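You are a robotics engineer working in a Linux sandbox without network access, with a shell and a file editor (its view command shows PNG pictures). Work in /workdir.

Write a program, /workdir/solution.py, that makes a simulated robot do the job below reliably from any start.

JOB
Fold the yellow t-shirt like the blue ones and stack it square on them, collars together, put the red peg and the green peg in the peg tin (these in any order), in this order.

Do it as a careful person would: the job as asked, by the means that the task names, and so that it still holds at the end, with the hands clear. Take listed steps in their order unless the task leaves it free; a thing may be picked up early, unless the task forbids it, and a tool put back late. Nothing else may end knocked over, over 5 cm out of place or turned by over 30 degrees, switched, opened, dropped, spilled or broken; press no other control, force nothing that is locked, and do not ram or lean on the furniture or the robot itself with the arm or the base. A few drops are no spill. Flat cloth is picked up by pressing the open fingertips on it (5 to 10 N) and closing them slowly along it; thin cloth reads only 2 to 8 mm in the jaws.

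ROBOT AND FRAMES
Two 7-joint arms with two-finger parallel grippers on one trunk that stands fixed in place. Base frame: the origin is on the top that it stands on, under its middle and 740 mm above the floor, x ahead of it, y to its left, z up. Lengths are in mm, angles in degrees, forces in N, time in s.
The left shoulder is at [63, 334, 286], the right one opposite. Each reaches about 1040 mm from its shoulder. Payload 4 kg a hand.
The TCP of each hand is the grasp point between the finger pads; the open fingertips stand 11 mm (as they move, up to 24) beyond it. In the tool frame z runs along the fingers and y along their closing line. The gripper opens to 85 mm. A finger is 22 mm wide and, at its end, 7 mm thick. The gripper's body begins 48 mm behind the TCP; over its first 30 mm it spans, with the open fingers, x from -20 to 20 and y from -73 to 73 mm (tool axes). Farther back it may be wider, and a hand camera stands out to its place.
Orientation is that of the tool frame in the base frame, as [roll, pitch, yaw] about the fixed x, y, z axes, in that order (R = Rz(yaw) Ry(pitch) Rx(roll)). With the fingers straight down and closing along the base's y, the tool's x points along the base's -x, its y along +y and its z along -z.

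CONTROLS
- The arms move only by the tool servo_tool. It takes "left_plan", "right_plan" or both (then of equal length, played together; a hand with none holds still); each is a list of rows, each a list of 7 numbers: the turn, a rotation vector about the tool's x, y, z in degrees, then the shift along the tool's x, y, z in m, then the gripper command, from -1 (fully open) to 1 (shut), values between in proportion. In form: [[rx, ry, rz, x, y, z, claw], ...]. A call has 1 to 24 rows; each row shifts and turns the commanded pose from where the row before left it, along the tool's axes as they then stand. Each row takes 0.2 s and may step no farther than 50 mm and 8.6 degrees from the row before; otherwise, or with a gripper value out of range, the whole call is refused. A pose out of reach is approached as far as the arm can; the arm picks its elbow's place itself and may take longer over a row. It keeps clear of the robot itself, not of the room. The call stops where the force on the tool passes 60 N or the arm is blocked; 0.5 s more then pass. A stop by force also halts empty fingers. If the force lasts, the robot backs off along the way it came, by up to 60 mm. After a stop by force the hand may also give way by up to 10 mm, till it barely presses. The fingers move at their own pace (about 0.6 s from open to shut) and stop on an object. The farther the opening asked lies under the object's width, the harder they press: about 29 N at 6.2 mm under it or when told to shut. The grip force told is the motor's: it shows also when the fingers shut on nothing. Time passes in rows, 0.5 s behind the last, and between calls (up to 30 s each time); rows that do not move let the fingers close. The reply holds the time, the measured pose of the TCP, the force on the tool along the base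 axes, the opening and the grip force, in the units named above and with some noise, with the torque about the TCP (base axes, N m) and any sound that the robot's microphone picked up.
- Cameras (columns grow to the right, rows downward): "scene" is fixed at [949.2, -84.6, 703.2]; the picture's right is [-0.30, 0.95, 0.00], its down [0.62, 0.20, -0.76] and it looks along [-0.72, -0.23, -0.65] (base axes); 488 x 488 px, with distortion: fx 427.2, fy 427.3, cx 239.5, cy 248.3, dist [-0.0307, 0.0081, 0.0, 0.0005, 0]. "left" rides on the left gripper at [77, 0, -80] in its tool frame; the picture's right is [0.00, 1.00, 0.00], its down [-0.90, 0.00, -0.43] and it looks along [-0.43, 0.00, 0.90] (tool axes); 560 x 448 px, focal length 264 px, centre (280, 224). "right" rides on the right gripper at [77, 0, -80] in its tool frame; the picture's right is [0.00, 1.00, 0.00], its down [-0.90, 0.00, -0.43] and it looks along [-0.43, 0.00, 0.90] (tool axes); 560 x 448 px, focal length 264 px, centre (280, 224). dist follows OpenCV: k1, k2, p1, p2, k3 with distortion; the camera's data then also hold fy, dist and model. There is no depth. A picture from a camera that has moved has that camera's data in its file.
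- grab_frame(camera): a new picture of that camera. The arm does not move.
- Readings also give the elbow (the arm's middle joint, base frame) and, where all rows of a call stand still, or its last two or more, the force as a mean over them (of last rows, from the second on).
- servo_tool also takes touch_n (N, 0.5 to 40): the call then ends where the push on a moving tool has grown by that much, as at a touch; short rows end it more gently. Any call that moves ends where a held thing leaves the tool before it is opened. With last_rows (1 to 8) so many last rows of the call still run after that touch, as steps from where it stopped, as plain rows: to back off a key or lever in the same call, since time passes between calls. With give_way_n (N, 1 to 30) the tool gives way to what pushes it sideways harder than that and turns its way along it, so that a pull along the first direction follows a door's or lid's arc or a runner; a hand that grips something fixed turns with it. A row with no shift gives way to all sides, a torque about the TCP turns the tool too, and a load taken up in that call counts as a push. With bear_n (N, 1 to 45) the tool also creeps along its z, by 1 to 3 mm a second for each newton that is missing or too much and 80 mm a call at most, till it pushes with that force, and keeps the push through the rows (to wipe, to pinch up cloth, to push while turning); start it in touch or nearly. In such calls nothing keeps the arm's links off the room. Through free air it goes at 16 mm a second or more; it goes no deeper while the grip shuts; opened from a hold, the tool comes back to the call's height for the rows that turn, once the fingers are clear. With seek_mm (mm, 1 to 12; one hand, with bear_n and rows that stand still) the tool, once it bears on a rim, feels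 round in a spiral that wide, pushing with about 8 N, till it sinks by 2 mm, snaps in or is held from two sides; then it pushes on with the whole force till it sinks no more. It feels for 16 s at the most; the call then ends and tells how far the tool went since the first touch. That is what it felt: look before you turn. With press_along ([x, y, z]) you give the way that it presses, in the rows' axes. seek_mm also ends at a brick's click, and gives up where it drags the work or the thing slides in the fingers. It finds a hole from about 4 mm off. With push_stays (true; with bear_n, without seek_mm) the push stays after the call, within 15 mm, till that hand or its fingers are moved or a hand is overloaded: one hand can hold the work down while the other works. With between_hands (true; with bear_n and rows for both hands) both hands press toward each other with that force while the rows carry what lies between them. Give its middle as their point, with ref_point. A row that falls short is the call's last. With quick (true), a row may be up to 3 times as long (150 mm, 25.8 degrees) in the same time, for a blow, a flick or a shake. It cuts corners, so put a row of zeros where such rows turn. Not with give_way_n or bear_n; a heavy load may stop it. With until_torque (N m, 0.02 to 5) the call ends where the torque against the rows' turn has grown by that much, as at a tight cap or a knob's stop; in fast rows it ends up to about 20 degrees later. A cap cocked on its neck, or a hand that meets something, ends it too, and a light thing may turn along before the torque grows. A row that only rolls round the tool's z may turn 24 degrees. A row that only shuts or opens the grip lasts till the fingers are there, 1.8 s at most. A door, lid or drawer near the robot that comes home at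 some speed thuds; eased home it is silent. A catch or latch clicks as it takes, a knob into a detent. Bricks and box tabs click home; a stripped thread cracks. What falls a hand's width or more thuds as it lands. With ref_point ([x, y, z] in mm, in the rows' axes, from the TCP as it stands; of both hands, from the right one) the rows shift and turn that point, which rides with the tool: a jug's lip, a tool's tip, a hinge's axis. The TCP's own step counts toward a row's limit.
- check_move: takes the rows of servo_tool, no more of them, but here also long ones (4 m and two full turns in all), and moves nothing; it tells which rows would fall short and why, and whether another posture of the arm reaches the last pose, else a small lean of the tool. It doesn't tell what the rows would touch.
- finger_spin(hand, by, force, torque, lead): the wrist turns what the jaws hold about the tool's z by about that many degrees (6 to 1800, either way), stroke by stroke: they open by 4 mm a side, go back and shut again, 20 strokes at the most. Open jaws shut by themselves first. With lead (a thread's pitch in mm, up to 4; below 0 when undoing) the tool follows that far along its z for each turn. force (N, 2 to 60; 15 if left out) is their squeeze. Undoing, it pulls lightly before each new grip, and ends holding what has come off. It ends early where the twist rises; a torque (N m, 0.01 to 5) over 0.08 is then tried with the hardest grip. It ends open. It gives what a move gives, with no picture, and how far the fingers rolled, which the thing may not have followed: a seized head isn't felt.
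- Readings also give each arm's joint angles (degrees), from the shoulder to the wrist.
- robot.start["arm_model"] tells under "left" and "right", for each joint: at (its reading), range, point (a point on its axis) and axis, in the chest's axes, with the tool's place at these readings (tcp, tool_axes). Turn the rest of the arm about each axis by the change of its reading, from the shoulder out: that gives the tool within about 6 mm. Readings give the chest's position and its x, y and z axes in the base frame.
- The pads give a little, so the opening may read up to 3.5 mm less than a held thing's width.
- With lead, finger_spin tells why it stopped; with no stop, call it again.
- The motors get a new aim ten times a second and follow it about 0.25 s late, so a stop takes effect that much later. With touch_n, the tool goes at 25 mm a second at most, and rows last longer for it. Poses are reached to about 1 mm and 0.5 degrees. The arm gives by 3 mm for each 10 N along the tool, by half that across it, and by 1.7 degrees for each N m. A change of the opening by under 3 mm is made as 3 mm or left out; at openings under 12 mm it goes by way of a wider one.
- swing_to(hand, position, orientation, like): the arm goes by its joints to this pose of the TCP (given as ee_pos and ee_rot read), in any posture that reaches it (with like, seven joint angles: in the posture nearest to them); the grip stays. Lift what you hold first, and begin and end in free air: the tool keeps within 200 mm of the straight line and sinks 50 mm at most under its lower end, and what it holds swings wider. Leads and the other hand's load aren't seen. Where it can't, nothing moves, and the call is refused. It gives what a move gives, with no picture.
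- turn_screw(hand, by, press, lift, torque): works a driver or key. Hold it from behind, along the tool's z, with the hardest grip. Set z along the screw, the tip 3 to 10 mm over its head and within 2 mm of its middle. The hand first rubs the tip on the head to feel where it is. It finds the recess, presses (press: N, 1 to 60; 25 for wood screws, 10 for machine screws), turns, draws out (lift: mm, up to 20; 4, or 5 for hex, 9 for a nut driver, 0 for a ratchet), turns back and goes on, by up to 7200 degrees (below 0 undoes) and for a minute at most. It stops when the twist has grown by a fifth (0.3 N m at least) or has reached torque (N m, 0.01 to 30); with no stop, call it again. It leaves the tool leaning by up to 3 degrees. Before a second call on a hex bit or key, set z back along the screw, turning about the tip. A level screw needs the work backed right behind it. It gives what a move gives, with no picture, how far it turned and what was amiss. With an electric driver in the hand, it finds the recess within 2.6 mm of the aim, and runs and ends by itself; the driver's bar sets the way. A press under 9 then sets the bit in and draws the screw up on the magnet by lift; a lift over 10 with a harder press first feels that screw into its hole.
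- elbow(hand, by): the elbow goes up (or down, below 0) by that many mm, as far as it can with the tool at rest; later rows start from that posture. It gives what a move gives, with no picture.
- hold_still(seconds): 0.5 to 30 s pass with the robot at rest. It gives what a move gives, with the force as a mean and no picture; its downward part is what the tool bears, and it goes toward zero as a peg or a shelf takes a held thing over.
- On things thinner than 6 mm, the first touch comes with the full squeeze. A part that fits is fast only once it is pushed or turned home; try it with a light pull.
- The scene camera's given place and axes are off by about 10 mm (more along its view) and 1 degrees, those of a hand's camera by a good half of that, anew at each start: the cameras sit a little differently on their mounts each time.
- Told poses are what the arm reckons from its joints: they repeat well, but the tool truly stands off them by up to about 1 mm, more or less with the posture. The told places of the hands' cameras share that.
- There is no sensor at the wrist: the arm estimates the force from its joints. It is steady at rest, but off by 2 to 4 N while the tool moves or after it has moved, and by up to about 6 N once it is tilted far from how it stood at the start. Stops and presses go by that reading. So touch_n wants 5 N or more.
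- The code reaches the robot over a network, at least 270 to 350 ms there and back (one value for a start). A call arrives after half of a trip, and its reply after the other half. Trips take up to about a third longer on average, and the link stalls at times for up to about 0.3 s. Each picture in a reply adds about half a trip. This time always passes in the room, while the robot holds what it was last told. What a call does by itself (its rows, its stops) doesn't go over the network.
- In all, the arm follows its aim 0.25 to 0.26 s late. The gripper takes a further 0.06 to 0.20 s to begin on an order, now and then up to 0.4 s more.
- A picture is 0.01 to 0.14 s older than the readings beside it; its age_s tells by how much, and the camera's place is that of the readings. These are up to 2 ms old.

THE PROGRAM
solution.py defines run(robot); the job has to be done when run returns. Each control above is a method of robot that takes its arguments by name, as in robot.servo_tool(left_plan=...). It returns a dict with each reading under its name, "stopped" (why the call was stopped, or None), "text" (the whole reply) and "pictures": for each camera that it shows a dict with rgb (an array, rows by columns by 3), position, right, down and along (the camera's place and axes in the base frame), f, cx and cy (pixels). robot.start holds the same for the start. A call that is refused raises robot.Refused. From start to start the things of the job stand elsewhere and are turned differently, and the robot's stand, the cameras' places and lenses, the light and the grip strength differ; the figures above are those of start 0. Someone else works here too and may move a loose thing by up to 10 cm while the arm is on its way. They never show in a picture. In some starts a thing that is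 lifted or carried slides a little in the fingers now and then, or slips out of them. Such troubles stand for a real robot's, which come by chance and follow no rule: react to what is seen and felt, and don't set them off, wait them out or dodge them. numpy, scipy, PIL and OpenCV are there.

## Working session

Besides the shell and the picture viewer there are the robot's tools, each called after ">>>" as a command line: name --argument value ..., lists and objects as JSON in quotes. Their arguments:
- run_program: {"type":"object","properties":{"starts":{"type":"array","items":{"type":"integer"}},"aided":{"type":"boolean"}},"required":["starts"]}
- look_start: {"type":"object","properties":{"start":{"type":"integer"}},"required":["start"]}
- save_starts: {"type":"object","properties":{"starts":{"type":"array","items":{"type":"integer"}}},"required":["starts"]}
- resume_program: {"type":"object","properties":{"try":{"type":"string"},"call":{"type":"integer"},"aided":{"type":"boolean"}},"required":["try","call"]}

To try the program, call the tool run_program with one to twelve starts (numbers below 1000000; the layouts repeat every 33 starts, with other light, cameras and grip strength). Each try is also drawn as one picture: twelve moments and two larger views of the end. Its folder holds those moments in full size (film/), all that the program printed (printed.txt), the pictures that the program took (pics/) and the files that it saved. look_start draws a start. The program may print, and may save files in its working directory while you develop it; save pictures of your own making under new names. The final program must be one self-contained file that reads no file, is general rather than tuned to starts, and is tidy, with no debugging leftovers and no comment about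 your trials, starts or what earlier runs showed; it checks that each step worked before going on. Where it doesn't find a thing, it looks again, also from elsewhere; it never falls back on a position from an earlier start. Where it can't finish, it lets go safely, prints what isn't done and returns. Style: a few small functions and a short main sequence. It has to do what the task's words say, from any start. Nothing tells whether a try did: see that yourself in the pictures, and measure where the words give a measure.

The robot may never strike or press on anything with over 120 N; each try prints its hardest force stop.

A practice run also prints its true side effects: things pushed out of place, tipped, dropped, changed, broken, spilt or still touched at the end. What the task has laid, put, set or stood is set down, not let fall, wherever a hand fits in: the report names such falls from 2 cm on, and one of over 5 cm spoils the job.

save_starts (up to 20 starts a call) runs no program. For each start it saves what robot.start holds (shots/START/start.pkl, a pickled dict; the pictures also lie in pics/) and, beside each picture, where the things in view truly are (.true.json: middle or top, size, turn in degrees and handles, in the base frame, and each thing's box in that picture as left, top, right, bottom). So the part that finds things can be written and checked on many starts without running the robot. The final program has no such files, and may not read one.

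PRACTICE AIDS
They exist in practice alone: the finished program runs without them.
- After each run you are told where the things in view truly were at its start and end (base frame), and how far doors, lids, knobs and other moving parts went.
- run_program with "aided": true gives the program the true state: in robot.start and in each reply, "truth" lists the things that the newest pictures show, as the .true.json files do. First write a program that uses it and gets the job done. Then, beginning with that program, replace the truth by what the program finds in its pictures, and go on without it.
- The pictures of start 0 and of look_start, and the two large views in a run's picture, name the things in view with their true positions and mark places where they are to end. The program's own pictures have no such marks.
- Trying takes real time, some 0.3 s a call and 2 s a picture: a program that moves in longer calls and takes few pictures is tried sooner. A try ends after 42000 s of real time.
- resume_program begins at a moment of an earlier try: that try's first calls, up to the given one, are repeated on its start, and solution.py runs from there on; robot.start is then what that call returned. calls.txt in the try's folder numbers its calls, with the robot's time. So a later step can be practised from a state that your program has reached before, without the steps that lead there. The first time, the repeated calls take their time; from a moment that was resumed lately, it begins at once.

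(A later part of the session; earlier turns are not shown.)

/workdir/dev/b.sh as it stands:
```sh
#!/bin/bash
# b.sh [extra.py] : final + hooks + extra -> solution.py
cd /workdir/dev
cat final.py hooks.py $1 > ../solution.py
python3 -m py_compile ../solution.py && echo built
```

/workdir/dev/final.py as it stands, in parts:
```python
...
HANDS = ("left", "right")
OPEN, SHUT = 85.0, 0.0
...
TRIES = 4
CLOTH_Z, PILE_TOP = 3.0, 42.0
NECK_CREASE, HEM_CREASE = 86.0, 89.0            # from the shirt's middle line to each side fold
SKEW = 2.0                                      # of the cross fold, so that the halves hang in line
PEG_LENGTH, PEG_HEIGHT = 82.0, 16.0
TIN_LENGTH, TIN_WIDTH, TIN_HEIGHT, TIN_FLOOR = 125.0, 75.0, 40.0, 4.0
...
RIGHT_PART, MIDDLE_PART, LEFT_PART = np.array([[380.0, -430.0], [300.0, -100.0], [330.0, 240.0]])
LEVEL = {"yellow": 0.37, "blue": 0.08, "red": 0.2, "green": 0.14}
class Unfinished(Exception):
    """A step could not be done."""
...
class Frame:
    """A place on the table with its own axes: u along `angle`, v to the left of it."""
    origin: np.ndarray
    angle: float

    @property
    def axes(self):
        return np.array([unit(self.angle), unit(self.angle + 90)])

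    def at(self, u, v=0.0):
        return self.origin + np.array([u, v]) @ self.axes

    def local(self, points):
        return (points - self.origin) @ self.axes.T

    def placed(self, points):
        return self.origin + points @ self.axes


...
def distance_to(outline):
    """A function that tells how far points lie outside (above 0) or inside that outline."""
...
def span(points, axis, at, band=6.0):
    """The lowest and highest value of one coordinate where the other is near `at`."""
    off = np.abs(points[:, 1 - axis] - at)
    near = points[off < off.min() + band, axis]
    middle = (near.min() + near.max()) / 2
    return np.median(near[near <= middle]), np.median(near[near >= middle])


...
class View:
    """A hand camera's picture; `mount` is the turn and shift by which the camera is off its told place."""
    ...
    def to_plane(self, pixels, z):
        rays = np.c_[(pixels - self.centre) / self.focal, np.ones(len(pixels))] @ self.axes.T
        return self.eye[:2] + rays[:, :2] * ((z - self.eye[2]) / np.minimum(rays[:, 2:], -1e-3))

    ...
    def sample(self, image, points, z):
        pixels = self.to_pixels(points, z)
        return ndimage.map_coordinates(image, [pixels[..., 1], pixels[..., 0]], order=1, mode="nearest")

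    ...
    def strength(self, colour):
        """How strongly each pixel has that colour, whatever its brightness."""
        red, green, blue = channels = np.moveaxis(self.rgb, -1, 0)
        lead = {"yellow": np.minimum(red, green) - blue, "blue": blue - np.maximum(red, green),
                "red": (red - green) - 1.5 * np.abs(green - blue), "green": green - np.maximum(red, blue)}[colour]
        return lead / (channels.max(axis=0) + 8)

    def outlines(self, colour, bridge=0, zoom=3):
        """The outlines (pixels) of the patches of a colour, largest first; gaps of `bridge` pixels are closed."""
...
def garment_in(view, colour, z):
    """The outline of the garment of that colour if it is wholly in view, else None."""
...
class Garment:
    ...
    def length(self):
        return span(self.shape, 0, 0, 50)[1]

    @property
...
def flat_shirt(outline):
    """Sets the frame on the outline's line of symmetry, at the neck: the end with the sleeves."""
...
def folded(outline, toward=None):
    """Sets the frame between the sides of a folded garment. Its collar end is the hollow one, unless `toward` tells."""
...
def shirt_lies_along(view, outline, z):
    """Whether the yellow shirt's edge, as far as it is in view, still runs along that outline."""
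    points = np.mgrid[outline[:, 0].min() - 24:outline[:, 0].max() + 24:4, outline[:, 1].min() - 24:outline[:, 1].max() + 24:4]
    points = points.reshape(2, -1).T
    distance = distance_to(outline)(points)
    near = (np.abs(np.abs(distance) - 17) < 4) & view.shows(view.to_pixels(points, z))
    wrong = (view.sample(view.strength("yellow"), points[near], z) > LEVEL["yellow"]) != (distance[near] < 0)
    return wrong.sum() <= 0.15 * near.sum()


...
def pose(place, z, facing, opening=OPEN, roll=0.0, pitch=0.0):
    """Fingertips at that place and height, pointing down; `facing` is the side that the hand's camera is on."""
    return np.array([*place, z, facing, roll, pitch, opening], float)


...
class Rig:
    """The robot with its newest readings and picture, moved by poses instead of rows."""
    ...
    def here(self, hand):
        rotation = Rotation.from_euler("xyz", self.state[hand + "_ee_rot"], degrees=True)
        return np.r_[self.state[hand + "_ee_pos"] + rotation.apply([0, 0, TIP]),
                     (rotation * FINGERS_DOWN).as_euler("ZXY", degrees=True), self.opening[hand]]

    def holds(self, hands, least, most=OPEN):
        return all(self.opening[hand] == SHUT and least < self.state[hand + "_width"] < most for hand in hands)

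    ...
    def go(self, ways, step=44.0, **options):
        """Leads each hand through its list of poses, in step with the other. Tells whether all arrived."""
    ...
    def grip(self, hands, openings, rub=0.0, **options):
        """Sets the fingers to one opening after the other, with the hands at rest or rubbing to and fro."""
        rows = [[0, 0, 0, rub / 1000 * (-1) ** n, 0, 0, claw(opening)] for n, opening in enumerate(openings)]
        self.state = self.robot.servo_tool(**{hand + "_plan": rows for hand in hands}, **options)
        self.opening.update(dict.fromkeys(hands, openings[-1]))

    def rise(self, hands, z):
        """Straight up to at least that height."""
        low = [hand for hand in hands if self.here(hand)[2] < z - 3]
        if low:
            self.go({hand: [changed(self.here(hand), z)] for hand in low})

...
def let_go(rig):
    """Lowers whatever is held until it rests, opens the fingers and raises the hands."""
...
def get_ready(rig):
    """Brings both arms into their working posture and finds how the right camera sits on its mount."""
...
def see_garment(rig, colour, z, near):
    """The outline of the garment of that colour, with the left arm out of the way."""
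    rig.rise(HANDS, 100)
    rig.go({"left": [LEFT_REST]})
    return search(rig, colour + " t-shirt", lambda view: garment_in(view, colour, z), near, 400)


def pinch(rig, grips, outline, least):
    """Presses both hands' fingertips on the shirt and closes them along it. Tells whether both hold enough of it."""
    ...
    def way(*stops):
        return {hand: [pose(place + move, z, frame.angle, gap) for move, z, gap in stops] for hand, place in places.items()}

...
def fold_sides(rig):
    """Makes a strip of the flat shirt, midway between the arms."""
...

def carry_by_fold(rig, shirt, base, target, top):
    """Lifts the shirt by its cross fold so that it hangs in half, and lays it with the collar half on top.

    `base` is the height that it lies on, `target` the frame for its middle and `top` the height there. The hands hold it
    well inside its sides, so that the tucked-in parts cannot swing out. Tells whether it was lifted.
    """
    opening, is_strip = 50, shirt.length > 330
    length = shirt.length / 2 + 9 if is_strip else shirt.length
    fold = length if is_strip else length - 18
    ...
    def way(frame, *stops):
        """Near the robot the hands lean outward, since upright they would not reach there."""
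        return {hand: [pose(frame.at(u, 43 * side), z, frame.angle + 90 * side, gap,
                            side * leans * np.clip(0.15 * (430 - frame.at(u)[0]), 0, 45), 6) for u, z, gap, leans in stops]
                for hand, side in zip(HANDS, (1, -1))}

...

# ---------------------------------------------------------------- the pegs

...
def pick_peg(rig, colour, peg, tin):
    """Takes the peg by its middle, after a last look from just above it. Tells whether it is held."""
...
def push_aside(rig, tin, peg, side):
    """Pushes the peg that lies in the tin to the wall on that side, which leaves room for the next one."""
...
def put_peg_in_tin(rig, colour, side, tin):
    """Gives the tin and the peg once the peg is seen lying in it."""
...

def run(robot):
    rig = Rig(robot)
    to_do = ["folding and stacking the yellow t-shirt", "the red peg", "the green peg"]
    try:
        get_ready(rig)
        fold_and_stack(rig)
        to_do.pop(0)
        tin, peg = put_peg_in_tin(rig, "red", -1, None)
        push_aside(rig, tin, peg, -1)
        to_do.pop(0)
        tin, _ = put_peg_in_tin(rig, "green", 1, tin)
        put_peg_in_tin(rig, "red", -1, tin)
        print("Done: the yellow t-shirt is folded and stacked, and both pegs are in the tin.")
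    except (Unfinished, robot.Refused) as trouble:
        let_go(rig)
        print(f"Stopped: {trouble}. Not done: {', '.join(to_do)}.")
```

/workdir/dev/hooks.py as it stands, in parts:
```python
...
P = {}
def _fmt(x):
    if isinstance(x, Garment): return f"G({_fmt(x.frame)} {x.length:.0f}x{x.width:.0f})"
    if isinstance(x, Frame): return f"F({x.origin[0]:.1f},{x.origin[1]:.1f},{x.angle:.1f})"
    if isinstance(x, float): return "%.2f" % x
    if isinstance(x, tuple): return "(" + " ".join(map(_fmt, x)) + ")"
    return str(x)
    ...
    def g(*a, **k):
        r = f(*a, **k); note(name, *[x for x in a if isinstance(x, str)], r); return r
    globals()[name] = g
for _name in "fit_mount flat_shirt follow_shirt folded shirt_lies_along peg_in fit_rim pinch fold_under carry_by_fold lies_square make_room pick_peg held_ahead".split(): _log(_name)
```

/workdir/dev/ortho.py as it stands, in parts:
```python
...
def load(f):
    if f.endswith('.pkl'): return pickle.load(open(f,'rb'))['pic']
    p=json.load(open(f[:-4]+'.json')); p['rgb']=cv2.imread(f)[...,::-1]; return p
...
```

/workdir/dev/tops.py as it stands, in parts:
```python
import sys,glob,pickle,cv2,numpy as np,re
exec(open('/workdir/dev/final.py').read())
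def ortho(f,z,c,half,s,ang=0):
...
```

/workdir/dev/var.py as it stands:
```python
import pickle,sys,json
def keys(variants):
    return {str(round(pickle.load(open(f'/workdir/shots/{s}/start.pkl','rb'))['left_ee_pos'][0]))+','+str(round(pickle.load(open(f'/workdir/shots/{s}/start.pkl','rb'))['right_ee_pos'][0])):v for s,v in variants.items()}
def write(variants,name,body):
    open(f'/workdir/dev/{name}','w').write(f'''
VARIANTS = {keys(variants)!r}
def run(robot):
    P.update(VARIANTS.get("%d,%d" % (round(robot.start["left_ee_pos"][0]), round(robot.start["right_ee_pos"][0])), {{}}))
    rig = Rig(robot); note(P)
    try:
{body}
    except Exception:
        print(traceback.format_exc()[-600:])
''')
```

```bash
cd /workdir && grep -h held_ahead runs/01[23]_*/log.txt | awk '{printf "%s ",$4}'; echo; grep -c "pick_peg.*False" runs/01[23]_*/log.txt | grep -v ":0"; python3 - <<'E'
s=open('dev/final.py').read()
def rep(a,b):
    global s
    assert s.count(a)==1,(s.count(a),a)
    s=s.replace(a,b)
rep('''NECK_CREASE, HEM_CREASE = 86.0, 89.0            # from the shirt's middle line to each side fold
SKEW = 2.0                                      # of the cross fold, so that the halves hang in line
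''','''NECK_CREASE, HEM_CREASE = 87.0, 89.0            # from the shirt's middle line to each side fold
SKEW = 1.0                                      # of the cross fold, so that the halves hang in line
TILT, HANGING_TILT = 6.0, 14.0                  # of the hands toward each other; more of it keeps the side folds shut
''')
rep('''        return span(self.shape, 0, 0, 50)[1]
''','''        return np.percentile(self.shape[np.abs(self.shape[:, 1]) < 50, 0], 85)
''')
rep('''    @property
    def width(self):
        return np.median([np.ptp(span(self.shape, 1, u)) for u in np.linspace(0.2, 0.9, 8) * self.length])

''','')
rep('''    wrong = (view.sample(view.strength("yellow"), points[near], z) > LEVEL["yellow"]) != (distance[near] < 0)
    return wrong.sum() <= 0.15 * near.sum()
''','''    yellow = np.array([view.sample(view.strength("yellow"), points[near], z + up) > LEVEL["yellow"] for up in (0, 15)])
    return (yellow != (distance[near] < 0)).all(axis=0).sum() <= 0.12 * near.sum()
''')
a=s.index('def carry_by_fold'); b=s.index('# ---------------------------------------------------------------- the pegs')
s=s[:a]+'''def abreast(frame, stops, spread=43, lean=True):
    """Ways for both hands, side by side across a frame, through stops given as (u, z, opening, tilt).

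    Near the robot the hands also lean outward, since upright they would not reach there.
    """
    return {hand: [pose(frame.at(u, spread * side), z, frame.angle + 90 * side, opening,
                        side * lean * np.clip(0.15 * (430 - frame.at(u)[0]), 0, 45), tilt) for u, z, opening, tilt in stops]
            for hand, side in zip(HANDS, (1, -1))}


def lay_down(rig, target, top, hang, end):
    """Lets the hanging ends touch down, draws the fold out to `end`, lets go and pats the fold's corners flat."""
    begin, low = end - hang - 15, top + 14
    touch = np.array([begin, top + hang - 4, SHUT, HANGING_TILT])
    laid = np.array([end, low, SHUT, TILT])
    for stops in ([(begin, PILE_TOP + hang + 15, SHUT, HANGING_TILT)],
                  [touch, [*(0.65 * touch + 0.35 * laid)[:3], HANGING_TILT], laid]):
        if not rig.holds(HANDS, 1.5):
            raise Unfinished("the yellow t-shirt slipped out of a hand")
        rig.go(abreast(target, stops), step=22)
    if abs(rig.here("left")[2] - low) > 25:
        raise Unfinished("the yellow t-shirt could not be laid down")
    rig.go(abreast(target, [(end + 4, low, 20, TILT), (end + 8, low, 36, TILT), (end + 8, low, 36, TILT),
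                            (end + 18, low + 35, 36, TILT), (end + 18, low + 60, 36, TILT)]), step=30)
    if rig.go(abreast(target, [(end + 4, low + 60, 20, 0), (end + 4, top + 12, 20, 0)], spread=66), step=20):
        rig.grip(HANDS, [20] * 6, bear_n=10)
    rig.rise(HANDS, top + 80)


def carry_by_fold(rig, shirt, base, target, top):
    """Lifts the shirt by its cross fold so that it hangs in half, and lays it with the collar half on top.

    `base` is the height that it lies on, `target` the frame for its middle and `top` the height there. The hands hold it
    well inside its sides, so that the tucked-in parts cannot swing out. Tells whether it was lifted.
    """
    opening, is_strip = 50, shirt.length > 330
    length = shirt.length / 2 + 5 if is_strip else shirt.length
    hang = length - opening / 2
    fold = Frame(shirt.frame.at(length if is_strip else length - 18), shirt.frame.angle - SKEW * is_strip)
    grips = abreast(fold, [(0, base + 12, opening, TILT)], lean=False)
    if not pinch(rig, {hand: way[0] for hand, way in grips.items()}, shirt.outline, 5.5):
        return False
    rig.go(abreast(fold, [(-60, z + hang, SHUT, HANGING_TILT) for z in (base - 10, PILE_TOP + 15)], lean=False), step=25)
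    lay_down(rig, target, top, hang, hang - length / 2 - 1)
    return True


def lies_square(shirt, pile, view):
    """Whether the folded shirt is centred on the pile, lined up with it, and hides it."""
    blue = [view.to_plane(pixels, PILE_TOP - 10) for pixels in view.outlines("blue")]
    blue = [points for points in blue if np.linalg.norm(points.mean(axis=0) - pile.middle) < 220]
    showing = max((np.percentile(distance_to(shirt.outline)(points), 90) for points in blue), default=0)
    return (np.linalg.norm(shirt.middle - pile.middle) < 22 and abs(shirt.frame.angle - pile.frame.angle) < 10
            and showing < 25)


def is_neat(shirt, pile):
    """Whether the folded shirt's size and edges are within 25 mm of the pile's."""
    shape = pile.frame.local(shirt.outline)
    low, high = shape.min(axis=0) - pile.shape.min(axis=0), shape.max(axis=0) - pile.shape.max(axis=0)
    return np.abs([low, high, high - low]).max() <= 25


def stack_shirt(rig, strip):
    """Folds the strip in half onto the pile and tells whether it is neat. If it lies askew, it is taken off and laid anew."""
    table = Frame(strip.middle, strip.frame.angle)
    pile, on_pile = None, False
    for _ in range(2 * TRIES):
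        if not on_pile:
            pile = folded(see_garment(rig, "blue", PILE_TOP - 10, LEFT_PART if pile is None else pile.middle))
            if abs(pile.frame.angle) > 60:
                raise Unfinished("the blue pile lies turned too far for both hands")
        stack = Frame(pile.middle, pile.frame.angle)
        source, base, target, top = (stack, PILE_TOP, table, 0) if on_pile else (table, 0, stack, PILE_TOP)
        shirt = folded(see_garment(rig, "yellow", base + (15 if on_pile else 9), source.origin), source.angle)
        if on_pile and lies_square(shirt, pile, rig.view):
            return is_neat(shirt, pile)
        on_pile ^= carry_by_fold(rig, shirt, base, target, top)
    raise Unfinished("the yellow t-shirt does not lie square on the pile")


'''+s[b:]
a=s.index('def run(robot)')
s=s[:a]+'''def run(robot):
    rig = Rig(robot)
    to_do = {"shirt": "the yellow t-shirt folded neatly on the pile", "red": "the red peg in the tin",
             "green": "the green peg in the tin"}
    try:
        get_ready(rig)
        if stack_shirt(rig, fold_sides(rig)):
            del to_do["shirt"]
        tin, peg = put_peg_in_tin(rig, "red", -1, None)
        push_aside(rig, tin, peg, -1)
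        tin, _ = put_peg_in_tin(rig, "green", 1, tin)
        del to_do["green"]
        put_peg_in_tin(rig, "red", -1, tin)
        del to_do["red"]
    except (Unfinished, robot.Refused) as trouble:
        let_go(rig)
        print(f"Stopped: {trouble}.")
    print("Not done: " + "; ".join(to_do.values()) + "." if to_do else "Done.")
'''
open('dev/final.py','w').write(s)
h=open('dev/hooks.py').read()
h=h.replace('{x.length:.0f}x{x.width:.0f}','{x.length:.0f}x{np.ptp(x.shape[:,1]):.0f}').replace('lies_square make_room','lies_square is_neat make_room')
open('dev/hooks.py','w').write(h)
E
cat > /tmp/q.py <<'E'
src=open('/workdir/dev/tops.py').read().split("if __name__")[0]; exec(src)
def V(f):
    d=pickle.load(open(f,'rb')); return View(d['pic'],d['mount'])
for d in sorted(glob.glob('/workdir/runs/01[34]_*')):
    fl=flat_shirt(garment_in(V(d+'/shot_05_right.pkl'),'yellow',3))
    p=folded(garment_in(V(d+'/shot_10_right.pkl'),'blue',32)); st=folded(garment_in(V(d+'/shot_11_right.pkl'),'yellow',9),0)
    v=V(d+'/shot_13_right.pkl'); y=folded(garment_in(v,'yellow',57),p.frame.angle)
    sh=p.frame.local(y.outline); lo,hi=sh.min(0)-p.shape.min(0),sh.max(0)-p.shape.max(0)
    print(d[-11:],'%.0f %.0f %.0f %.0f'%(fl.length,p.length,st.length,y.length),np.ptp(p.shape,axis=0).round(),lo.round(),hi.round(),(hi-lo).round(),is_neat(y,p),lies_square(y,p,v))
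E
python3 /tmp/q.py
```

```text
7.41 8.79 7.89 7.43 6.89 8.67 8.16 7.24 7.50 7.77 7.24 7.23 8.92 7.11 8.73 7.28 8.21 9.36 8.34 6.37 7.81 7.41 7.48 7.08 8.14 7.99 8.33 7.99 8.26 9.31 8.15 6.90 8.16 8.60 7.14 8.95 7.72 8.96 6.56 8.46 8.06 7.66 3.38 7.92 6.90 7.29 6.76 7.11 
runs/012_start37/log.txt:1
runs/012_start41/log.txt:1
runs/013_start12/log.txt:1
runs/013_start13/log.txt:1
runs/013_start17/log.txt:1
/013_start0 436 222 440 228 [222. 184.] [-11.  -2.] [-3.  9.] [ 8. 10.] True True
/013_start1 437 221 440 226 [221. 184.] [-5.  2.] [ 1. 10.] [6. 8.] True True
013_start12 436 223 440 230 [223. 186.] [-7. -6.] [ 2. 10.] [ 9. 16.] True True
013_start13 437 220 438 227 [220. 183.] [-11.  -9.] [-2. 15.] [ 9. 24.] True True
013_start15 436 223 441 229 [223. 184.] [ -9. -11.] [-3.  3.] [ 6. 13.] True True
013_start16 438 222 445 230 [222. 184.] [ -6. -13.] [ 4. 17.] [10. 30.] False True
013_start17 436 222 440 223 [223. 185.] [-4. -6.] [-3.  6.] [ 2. 11.] True True
013_start18 436 221 441 224 [222. 185.] [-7. -8.] [-3.  7.] [ 5. 15.] True True
013_start19 438 220 443 230 [221. 185.] [-10.  -8.] [-0. 22.] [10. 30.] False True
/013_start4 437 222 444 228 [222. 185.] [-7. -8.] [-2. 16.] [ 5. 24.] True True
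/013_start5 435 225 442 227 [225. 185.] [-10. -12.] [-7. 15.] [ 3. 27.] False True
/013_start9 435 221 441 226 [221. 186.] [ -6. -13.] [ 1. -2.] [ 7. 11.] True True
/014_start0 436 222 439 227 [222. 184.] [ -5. -11.] [1. 3.] [ 6. 14.] True True
/014_start1 437 221 443 227 [221. 184.] [-6. -2.] [ 1. -1.] [7. 1.] True True
014_start12 435 223 442 223 [223. 186.] [-2. -1.] [ 1. 12.] [ 3. 13.] True True
014_start13 437 220 439 227 [221. 183.] [-10. -14.] [ 0. 11.] [11. 24.] True True
014_start15 436 223 441 225 [223. 184.] [-6. -8.] [-5.  2.] [ 1. 10.] True True
014_start16 438 221 444 226 [222. 184.] [-8. -8.] [-3. 12.] [ 5. 19.] True True
014_start17 435 222 441 222 [222. 185.] [ -2. -10.] [-2. -4.] [0. 5.] True True
014_start18 436 222 442 227 [222. 185.] [ -8. -12.] [-0. 11.] [ 8. 23.] True True
014_start19 437 221 445 230 [221. 185.] [ -6. -14.] [5. 3.] [10. 17.] True True
/014_start4 436 221 441 223 [222. 184.] [-6. -8.] [-4. -2.] [2. 6.] True True
/014_start5 436 225 439 227 [225. 184.] [ -5. -12.] [-4. -1.] [ 0. 12.] True True
/014_start9 436 222 440 230 [222. 186.] [-7. -8.] [-1. -2.] [6. 6.] True True
```

```bash
cd /workdir && sed -i 's|lay_down(rig, target, top, hang, hang - length / 2 - 1)|lay_down(rig, target, top, hang, hang - length / 2 + 1)|' dev/final.py && python3 - <<'E'
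import sys; sys.path.insert(0,'dev')
import var
V={4:dict(),16:dict(tilt=19),13:dict(),1:dict(),15:dict(tilt=19),17:dict(redo=1),
   19:dict(),12:dict(tilt=19),5:dict(),0:dict(),9:dict(redo=1),18:dict(tilt=19)}
body='''        g = globals()
        g["HANGING_TILT"] = P.get("tilt", 14)
        get_ready(rig)
        if P.get("redo"):
            real, count = g["lies_square"], [0]
            def fake(*a):
                count[0] += 1
                return real(*a) and count[0] > 1
            g["lies_square"] = fake
        print("neat", stack_shirt(rig, fold_sides(rig)))
'''
var.write(V,'e11.py',body)
E
dev/b.sh e11.py
```

```text
built
```

>>> run_program --starts '[0,1,4,5,9,12,13,15,16,17,18,19]' --aided true

```text
start 0: the program ran to its end; ended at 162 s after 61 calls; force stops 0; side effects: none; picture: runs/018_start0/film.png
truly, at the start (base frame, mm): yellow t-shirt middle [289.0, -125.0, 2.0], its own corners (two of the hem, then the upper outer ends) [[532.0, -275.0, 2.0], [508.0, 57.0, 2.0], [157.0, 118.0, 3.0], [192.0, -385.0, 3.0]], the middle of its top edge [86.0, -140.0, 2.0], 100% lying open; red peg middle [462.0, -472.0, 8.0], turned 28.0 degrees; peg tin top [330.0, -475.0, 4.0], turned 90.0 degrees; green peg middle [480.0, -378.0, 8.0], turned -173.0 degrees; peg tin middle [330.0, -475.0, 20.0], turned 90.0 degrees
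truly, at the end (base frame, mm): yellow t-shirt middle [380.0, 229.0, 54.0], its own corners (two of the hem, then the upper outer ends) [[282.0, 201.0, 53.0], [281.0, 234.0, 52.0], [333.0, 221.0, 54.0], [338.0, 287.0, 55.0]], the middle of its top edge [271.0, 223.0, 49.0], 26% lying open; red peg middle [462.0, -472.0, 8.0], turned 28.0 degrees; peg tin top [330.0, -475.0, 4.0], turned 90.0 degrees; green peg middle [480.0, -378.0, 8.0], turned -173.0 degrees; folded blue t-shirt middle [370.0, 232.0, 31.0], turned 92.0 degrees; dark tray middle [345.0, 500.0, 13.0], turned 90.0 degrees; folded blue t-shirt middle [372.0, 228.0, 10.0], turned 89.0 degrees
neat True

start 1: the program ran to its end; ended at 165 s after 61 calls; force stops 0; side effects: none; picture: runs/018_start1/film.png
truly, at the start (base frame, mm): yellow t-shirt middle [289.0, -125.0, 2.0], its own corners (two of the hem, then the upper outer ends) [[532.0, -275.0, 2.0], [508.0, 57.0, 2.0], [157.0, 118.0, 3.0], [192.0, -385.0, 3.0]], the middle of its top edge [86.0, -140.0, 2.0], 100% lying open; red peg middle [390.0, -378.0, 8.0], turned 159.0 degrees; peg tin top [330.0, -475.0, 4.0], turned 90.0 degrees; green peg middle [480.0, -509.0, 8.0], turned -26.0 degrees; peg tin middle [330.0, -475.0, 20.0], turned 90.0 degrees; folded blue t-shirt middle [359.0, 251.0, 31.0], turned 102.0 degrees
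truly, at the end (base frame, mm): yellow t-shirt middle [369.0, 251.0, 54.0], its own corners (two of the hem, then the upper outer ends) [[281.0, 208.0, 55.0], [268.0, 242.0, 49.0], [318.0, 235.0, 54.0], [323.0, 303.0, 55.0]], the middle of its top edge [260.0, 231.0, 49.0], 26% lying open; red peg middle [390.0, -378.0, 8.0], turned 159.0 degrees; peg tin top [330.0, -475.0, 4.0], turned 90.0 degrees; green peg middle [480.0, -509.0, 8.0], turned -26.0 degrees; folded blue t-shirt middle [359.0, 251.0, 31.0], turned 102.0 degrees; dark tray middle [345.0, 500.0, 13.0], turned 90.0 degrees; folded blue t-shirt middle [359.0, 242.0, 10.0], turned 99.0 degrees
neat True

start 4: the program ran to its end; ended at 170 s after 60 calls; force stops 0; side effects: none; picture: runs/018_start4/film.png
truly, at the start (base frame, mm): yellow t-shirt middle [289.0, -125.0, 2.0], its own corners (two of the hem, then the upper outer ends) [[532.0, -275.0, 2.0], [508.0, 57.0, 2.0], [157.0, 118.0, 3.0], [192.0, -385.0, 3.0]], the middle of its top edge [86.0, -140.0, 2.0], 100% lying open; red peg middle [434.0, -402.0, 8.0], turned 89.0 degrees; peg tin top [330.0, -475.0, 4.0], turned 90.0 degrees; green peg middle [528.0, -463.0, 8.0], turned 56.0 degrees; peg tin middle [330.0, -475.0, 20.0], turned 90.0 degrees; folded blue t-shirt middle [381.0, 244.0, 31.0], turned 75.0 degrees; folded blue t-shirt middle [382.0, 241.0, 10.0], turned 72.0 degrees
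truly, at the end (base frame, mm): yellow t-shirt middle [388.0, 239.0, 54.0], its own corners (two of the hem, then the upper outer ends) [[287.0, 241.0, 49.0], [287.0, 275.0, 49.0], [332.0, 233.0, 60.0], [373.0, 314.0, 56.0]], the middle of its top edge [283.0, 269.0, 51.0], 26% lying open; red peg middle [434.0, -402.0, 8.0], turned 89.0 degrees; peg tin top [330.0, -475.0, 4.0], turned 90.0 degrees; green peg middle [528.0, -463.0, 8.0], turned 56.0 degrees; folded blue t-shirt middle [381.0, 244.0, 31.0], turned 75.0 degrees; dark tray middle [345.0, 500.0, 13.0], turned 90.0 degrees; folded blue t-shirt middle [382.0, 241.0, 10.0], turned 72.0 degrees
neat True

start 5: the program ran to its end; ended at 162 s after 61 calls; force stops 0; side effects: none; picture: runs/018_start5/film.png
truly, at the start (base frame, mm): yellow t-shirt middle [301.0, -146.0, 2.0], its own corners (two of the hem, then the upper outer ends) [[547.0, -290.0, 2.0], [516.0, 42.0, 2.0], [163.0, 95.0, 3.0], [211.0, -408.0, 3.0]], the middle of its top edge [99.0, -165.0, 2.0], 100% lying open; red peg middle [457.0, -383.0, 8.0], turned 108.0 degrees; peg tin top [330.0, -475.0, 4.0], turned 90.0 degrees; green peg middle [514.0, -483.0, 8.0], turned -97.0 degrees; peg tin middle [330.0, -475.0, 20.0], turned 90.0 degrees; folded blue t-shirt middle [262.0, 252.0, 31.0], turned 87.0 degrees; folded blue t-shirt middle [264.0, 251.0, 10.0], turned 85.0 degrees
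truly, at the end (base frame, mm): yellow t-shirt middle [269.0, 246.0, 56.0], its own corners (two of the hem, then the upper outer ends) [[175.0, 238.0, 54.0], [176.0, 295.0, 55.0], [215.0, 257.0, 55.0], [234.0, 304.0, 65.0]], the middle of its top edge [162.0, 237.0, 50.0], 26% lying open; red peg middle [457.0, -383.0, 8.0], turned 108.0 degrees; peg tin top [330.0, -475.0, 4.0], turned 90.0 degrees; green peg middle [514.0, -483.0, 8.0], turned -97.0 degrees; folded blue t-shirt middle [262.0, 252.0, 31.0], turned 87.0 degrees; dark tray middle [345.0, 500.0, 13.0], turned 90.0 degrees; folded blue t-shirt middle [264.0, 251.0, 10.0], turned 85.0 degrees
neat True

start 9: the program ran to its end; ended at 269 s after 98 calls; force stops 0; side effects: none; picture: runs/018_start9/film.png
truly, at the start (base frame, mm): yellow t-shirt middle [289.0, -125.0, 2.0], its own corners (two of the hem, then the upper outer ends) [[532.0, -275.0, 2.0], [508.0, 57.0, 2.0], [157.0, 118.0, 3.0], [192.0, -385.0, 3.0]], the middle of its top edge [86.0, -140.0, 2.0], 100% lying open; red peg middle [446.0, -514.0, 8.0], turned -62.0 degrees; peg tin top [330.0, -475.0, 4.0], turned 90.0 degrees; green peg middle [435.0, -340.0, 8.0], turned -164.0 degrees; peg tin middle [330.0, -475.0, 20.0], turned 90.0 degrees
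truly, at the end (base frame, mm): yellow t-shirt middle [334.0, 259.0, 54.0], its own corners (two of the hem, then the upper outer ends) [[218.0, 241.0, 57.0], [225.0, 256.0, 59.0], [293.0, 253.0, 50.0], [285.0, 291.0, 57.0]], the middle of its top edge [240.0, 258.0, 60.0], 27% lying open; red peg middle [446.0, -514.0, 8.0], turned -62.0 degrees; peg tin top [330.0, -475.0, 4.0], turned 90.0 degrees; green peg middle [435.0, -340.0, 8.0], turned -164.0 degrees; folded blue t-shirt middle [318.0, 265.0, 31.0], turned 97.0 degrees; dark tray middle [345.0, 500.0, 13.0], turned 90.0 degrees; folded blue t-shirt middle [318.0, 257.0, 10.0], turned 94.0 degrees; green cloth middle [341.0, 791.0, 24.0], its own corners [[347.0, 778.0, 3.0], [374.0, 885.0, 4.0], [377.0, 777.0, 22.0], [333.0, 666.0, 3.0]], 20% lying open
neat True

start 12: the program ran to its end; ended at 163 s after 61 calls; force stops 0; side effects: none; picture: runs/018_start12/film.png
truly, at the start (base frame, mm): yellow t-shirt middle [289.0, -125.0, 2.0], its own corners (two of the hem, then the upper outer ends) [[532.0, -275.0, 2.0], [508.0, 57.0, 2.0], [157.0, 118.0, 3.0], [192.0, -385.0, 3.0]], the middle of its top edge [86.0, -140.0, 2.0], 100% lying open; red peg middle [490.0, -487.0, 8.0], turned 180.0 degrees; peg tin top [330.0, -475.0, 4.0], turned 90.0 degrees; green peg middle [463.0, -415.0, 8.0], turned -42.0 degrees; peg tin middle [330.0, -475.0, 20.0], turned 90.0 degrees; folded blue t-shirt middle [376.0, 254.0, 31.0], turned 86.0 degrees; folded blue t-shirt middle [378.0, 255.0, 10.0], turned 83.0 degrees
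truly, at the end (base frame, mm): yellow t-shirt middle [387.0, 253.0, 55.0], its own corners (two of the hem, then the upper outer ends) [[306.0, 245.0, 60.0], [287.0, 271.0, 50.0], [340.0, 252.0, 52.0], [352.0, 314.0, 55.0]], the middle of its top edge [278.0, 258.0, 45.0], 26% lying open; red peg middle [490.0, -487.0, 8.0], turned 180.0 degrees; peg tin top [330.0, -475.0, 4.0], turned 90.0 degrees; green peg middle [463.0, -415.0, 8.0], turned -42.0 degrees; folded blue t-shirt middle [376.0, 254.0, 31.0], turned 86.0 degrees; dark tray middle [345.0, 500.0, 13.0], turned 90.0 degrees; folded blue t-shirt middle [378.0, 255.0, 10.0], turned 83.0 degrees
neat True

start 13: the program ran to its end; ended at 160 s after 61 calls; force stops 0; side effects: none; picture: runs/018_start13/film.png
truly, at the start (base frame, mm): yellow t-shirt middle [289.0, -125.0, 2.0], its own corners (two of the hem, then the upper outer ends) [[532.0, -275.0, 2.0], [508.0, 57.0, 2.0], [157.0, 118.0, 3.0], [192.0, -385.0, 3.0]], the middle of its top edge [86.0, -140.0, 2.0], 100% lying open; red peg middle [508.0, -496.0, 8.0], turned -128.0 degrees; peg tin top [330.0, -475.0, 4.0], turned 90.0 degrees; green peg middle [490.0, -300.0, 8.0], turned 175.0 degrees; peg tin middle [330.0, -475.0, 20.0], turned 90.0 degrees; folded blue t-shirt middle [402.0, 252.0, 31.0], turned 97.0 degrees; folded blue t-shirt middle [402.0, 245.0, 10.0], turned 94.0 degrees
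truly, at the end (base frame, mm): yellow t-shirt middle [411.0, 252.0, 54.0], its own corners (two of the hem, then the upper outer ends) [[321.0, 200.0, 46.0], [314.0, 248.0, 50.0], [362.0, 240.0, 48.0], [369.0, 309.0, 56.0]], the middle of its top edge [301.0, 240.0, 45.0], 27% lying open; red peg middle [508.0, -496.0, 8.0], turned -128.0 degrees; peg tin top [330.0, -475.0, 4.0], turned 90.0 degrees; green peg middle [490.0, -300.0, 8.0], turned 175.0 degrees; folded blue t-shirt middle [402.0, 252.0, 31.0], turned 97.0 degrees; dark tray middle [345.0, 500.0, 13.0], turned 90.0 degrees; folded blue t-shirt middle [402.0, 245.0, 10.0], turned 94.0 degrees
neat True

start 15: the program ran to its end; ended at 160 s after 61 calls; force stops 0; side effects: none; picture: runs/018_start15/film.png
truly, at the start (base frame, mm): yellow t-shirt middle [289.0, -125.0, 2.0], its own corners (two of the hem, then the upper outer ends) [[532.0, -275.0, 2.0], [508.0, 57.0, 2.0], [157.0, 118.0, 3.0], [192.0, -385.0, 3.0]], the middle of its top edge [86.0, -140.0, 2.0], 100% lying open; red peg middle [468.0, -477.0, 8.0], turned -5.0 degrees; peg tin top [330.0, -475.0, 4.0], turned 90.0 degrees; green peg middle [376.0, -406.0, 8.0], turned 174.0 degrees; peg tin middle [330.0, -475.0, 20.0], turned 90.0 degrees
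truly, at the end (base frame, mm): yellow t-shirt middle [336.0, 235.0, 55.0], its own corners (two of the hem, then the upper outer ends) [[228.0, 230.0, 56.0], [234.0, 269.0, 53.0], [290.0, 247.0, 48.0], [311.0, 303.0, 57.0]], the middle of its top edge [226.0, 252.0, 55.0], 26% lying open; red peg middle [468.0, -477.0, 8.0], turned -5.0 degrees; peg tin top [330.0, -475.0, 4.0], turned 90.0 degrees; green peg middle [376.0, -406.0, 8.0], turned 174.0 degrees; folded blue t-shirt middle [324.0, 240.0, 31.0], turned 82.0 degrees; dark tray middle [345.0, 500.0, 13.0], turned 90.0 degrees; folded blue t-shirt middle [326.0, 242.0, 10.0], turned 80.0 degrees
neat True

start 16: the program ran to its end; ended at 166 s after 61 calls; force stops 0; side effects: none; picture: runs/018_start16/film.png
truly, at the start (base frame, mm): yellow t-shirt middle [289.0, -125.0, 2.0], its own corners (two of the hem, then the upper outer ends) [[532.0, -275.0, 2.0], [508.0, 57.0, 2.0], [157.0, 118.0, 3.0], [192.0, -385.0, 3.0]], the middle of its top edge [86.0, -140.0, 2.0], 100% lying open; red peg middle [426.0, -388.0, 8.0], turned 81.0 degrees; peg tin top [330.0, -475.0, 4.0], turned 90.0 degrees; green peg middle [459.0, -497.0, 8.0], turned -18.0 degrees; peg tin middle [330.0, -475.0, 20.0], turned 90.0 degrees; folded blue t-shirt middle [353.0, 247.0, 31.0], turned 96.0 degrees; folded blue t-shirt middle [353.0, 240.0, 10.0], turned 94.0 degrees
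truly, at the end (base frame, mm): yellow t-shirt middle [366.0, 245.0, 55.0], its own corners (two of the hem, then the upper outer ends) [[274.0, 225.0, 49.0], [271.0, 245.0, 49.0], [320.0, 234.0, 56.0], [321.0, 298.0, 64.0]], the middle of its top edge [259.0, 225.0, 43.0], 26% lying open; red peg middle [426.0, -388.0, 8.0], turned 81.0 degrees; peg tin top [330.0, -475.0, 4.0], turned 90.0 degrees; green peg middle [459.0, -497.0, 8.0], turned -18.0 degrees; folded blue t-shirt middle [353.0, 247.0, 31.0], turned 96.0 degrees; dark tray middle [345.0, 500.0, 13.0], turned 90.0 degrees; folded blue t-shirt middle [353.0, 240.0, 10.0], turned 94.0 degrees
neat True

start 17: the program ran to its end; ended at 358 s after 139 calls; force stops 0; side effects: none; picture: runs/018_start17/film.png
truly, at the start (base frame, mm): yellow t-shirt middle [289.0, -125.0, 2.0], its own corners (two of the hem, then the upper outer ends) [[532.0, -275.0, 2.0], [508.0, 57.0, 2.0], [157.0, 118.0, 3.0], [192.0, -385.0, 3.0]], the middle of its top edge [86.0, -140.0, 2.0], 100% lying open; red peg middle [474.0, -348.0, 8.0], turned 122.0 degrees; peg tin top [330.0, -475.0, 4.0], turned 90.0 degrees; green peg middle [444.0, -507.0, 8.0], turned 114.0 degrees; peg tin middle [330.0, -475.0, 20.0], turned 90.0 degrees; folded blue t-shirt middle [391.0, 247.0, 31.0], turned 89.0 degrees; folded blue t-shirt middle [393.0, 245.0, 10.0], turned 86.0 degrees
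truly, at the end (base frame, mm): yellow t-shirt middle [422.0, 243.0, 54.0], its own corners (two of the hem, then the upper outer ends) [[321.0, 256.0, 66.0], [303.0, 272.0, 56.0], [378.0, 251.0, 50.0], [401.0, 297.0, 56.0]], the middle of its top edge [355.0, 269.0, 53.0], 27% lying open; red peg middle [474.0, -348.0, 8.0], turned 122.0 degrees; peg tin top [330.0, -475.0, 4.0], turned 90.0 degrees; green peg middle [444.0, -507.0, 8.0], turned 114.0 degrees; folded blue t-shirt middle [392.0, 247.0, 31.0], turned 89.0 degrees; dark tray middle [345.0, 500.0, 13.0], turned 90.0 degrees; folded blue t-shirt middle [393.0, 245.0, 10.0], turned 86.0 degrees
neat False

start 18: the program ran to its end; ended at 156 s after 61 calls; force stops 0; side effects: none; picture: runs/018_start18/film.png
truly, at the start (base frame, mm): yellow t-shirt middle [289.0, -125.0, 2.0], its own corners (two of the hem, then the upper outer ends) [[532.0, -275.0, 2.0], [508.0, 57.0, 2.0], [157.0, 118.0, 3.0], [192.0, -385.0, 3.0]], the middle of its top edge [86.0, -140.0, 2.0], 100% lying open; red peg middle [469.0, -531.0, 8.0], turned 178.0 degrees; peg tin top [330.0, -475.0, 4.0], turned 90.0 degrees; green peg middle [465.0, -406.0, 8.0], turned 168.0 degrees; peg tin middle [330.0, -475.0, 20.0], turned 90.0 degrees; folded blue t-shirt middle [344.0, 235.0, 31.0], turned 93.0 degrees; folded blue t-shirt middle [345.0, 230.0, 10.0], turned 90.0 degrees
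truly, at the end (base frame, mm): yellow t-shirt middle [354.0, 231.0, 56.0], its own corners (two of the hem, then the upper outer ends) [[269.0, 223.0, 56.0], [251.0, 251.0, 46.0], [309.0, 229.0, 50.0], [316.0, 288.0, 56.0]], the middle of its top edge [246.0, 221.0, 45.0], 25% lying open; red peg middle [469.0, -531.0, 8.0], turned 178.0 degrees; peg tin top [330.0, -475.0, 4.0], turned 90.0 degrees; green peg middle [465.0, -406.0, 8.0], turned 168.0 degrees; folded blue t-shirt middle [344.0, 235.0, 31.0], turned 93.0 degrees; dark tray middle [345.0, 500.0, 13.0], turned 90.0 degrees; folded blue t-shirt middle [345.0, 230.0, 10.0], turned 90.0 degrees
neat True

start 19: the program ran to its end; ended at 156 s after 61 calls; force stops 0; side effects: none; picture: runs/018_start19/film.png
truly, at the start (base frame, mm): yellow t-shirt middle [289.0, -125.0, 2.0], its own corners (two of the hem, then the upper outer ends) [[532.0, -275.0, 2.0], [508.0, 57.0, 2.0], [157.0, 118.0, 3.0], [192.0, -385.0, 3.0]], the middle of its top edge [86.0, -140.0, 2.0], 100% lying open; red peg middle [496.0, -500.0, 8.0], turned 100.0 degrees; peg tin top [330.0, -475.0, 4.0], turned 90.0 degrees; green peg middle [446.0, -356.0, 8.0], turned 175.0 degrees; peg tin middle [330.0, -475.0, 20.0], turned 90.0 degrees; folded blue t-shirt middle [366.0, 258.0, 31.0], turned 96.0 degrees; folded blue t-shirt middle [366.0, 251.0, 10.0], turned 93.0 degrees
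truly, at the end (base frame, mm): yellow t-shirt middle [378.0, 256.0, 54.0], its own corners (two of the hem, then the upper outer ends) [[290.0, 233.0, 61.0], [275.0, 260.0, 49.0], [328.0, 242.0, 53.0], [334.0, 313.0, 55.0]], the middle of its top edge [269.0, 244.0, 48.0], 26% lying open; red peg middle [496.0, -500.0, 8.0], turned 100.0 degrees; peg tin top [330.0, -475.0, 4.0], turned 90.0 degrees; green peg middle [446.0, -356.0, 8.0], turned 175.0 degrees; folded blue t-shirt middle [366.0, 258.0, 31.0], turned 96.0 degrees; dark tray middle [345.0, 500.0, 13.0], turned 90.0 degrees; folded blue t-shirt middle [366.0, 251.0, 10.0], turned 93.0 degrees
neat True
```

```bash
cd /workdir; python3 dev/tops.py 18 0; grep GO runs/018_*/log.txt | cut -c1-300
```

```text
018_start0 u -115..115 v -98..87 size 230 x 185 fill 0.949 w@ [179, 180, 173, 168, 166] ('top 74', 'neck', [-99.0, -6.0], 'corners', [[108, 79], [-95, 82], [-93, -95], [110, -84]])
018_start1 u -113..118 v -93..91 size 230 x 184 fill 0.945 w@ [179, 181, 177, 172, 167] ('top 75', 'neck', [-101.0, 1.0], 'corners', [[110, 80], [-97, 82], [-95, -88], [109, -82]])
018_start4 u -118..113 v -92..89 size 230 x 181 fill 0.935 w@ [175, 180, 173, 167, 164] ('top 74', 'neck', [-101.0, -1.0], 'corners', [[-94, 87], [-95, -85], [106, -84], [105, 79]])
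018_start5 u -113..115 v -105..89 size 229 x 194 fill 0.939 w@ [185, 188, 180, 175, 173] ('top 79', 'neck', [-99.0, -20.0], 'corners', [[99, 84], [-99, 75], [-85, -108], [111, -87]])
018_start9 u -110..116 v -92..95 size 227 x 187 fill 0.934 w@ [174, 184, 178, 172, 169] ('top 77', 'neck', [-96.0, -0.0], 'corners', [[109, 76], [-88, 88], [-90, -86], [110, -84]])
018_start12 u -115..112 v -91..92 size 227 x 183 fill 0.952 w@ [173, 178, 171, 169, 167] ('top 78', 'neck', [-98.0, -3.0], 'corners', [[-102, 77], [-95, -90], [107, -85], [107, 79]])
018_start13 u -116..113 v -93..91 size 229 x 184 fill 0.955 w@ [176, 180, 177, 172, 171] ('top 75', 'neck', [-102.0, 0.0], 'corners', [[103, 85], [-102, 81], [-97, -88], [109, -78]])
018_start15 u -113..114 v -92..91 size 227 x 183 fill 0.935 w@ [178, 180, 173, 168, 165] ('top 74', 'neck', [-99.0, -2.0], 'corners', [[-86, 88], [-94, -90], [109, -87], [111, 75]])
018_start16 u -112..116 v -99..91 size 228 x 191 fill 0.944 w@ [179, 182, 180, 177, 176] ('top 75', 'neck', [-96.0, -12.0], 'corners', [[109, 86], [-93, 78], [-89, -100], [111, -87]])
018_start17 u -109..115 v -95..90 size 223 x 186 fill 0.954 w@ [178, 183, 179, 174, 169] ('top 76', 'neck', [-97.0, -4.0], 'corners', [[106, 84], [-95, 85], [-96, -90], [108, -87]])
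018_start18 u -112..112 v -94..87 size 224 x 181 fill 0.962 w@ [174, 177, 176, 174, 168] ('top 77', 'neck', [-99.0, -9.0], 'corners', [[105, 75], [-97, 81], [-92, -93], [102, -87]])
018_start19 u -113..117 v -94..88 size 229 x 182 fill 0.955 w@ [177, 179, 175, 171, 168] ('top 72', 'neck', [-98.0, -4.0], 'corners', [[109, 80], [-95, 83], [-95, -92], [112, -84]])
```

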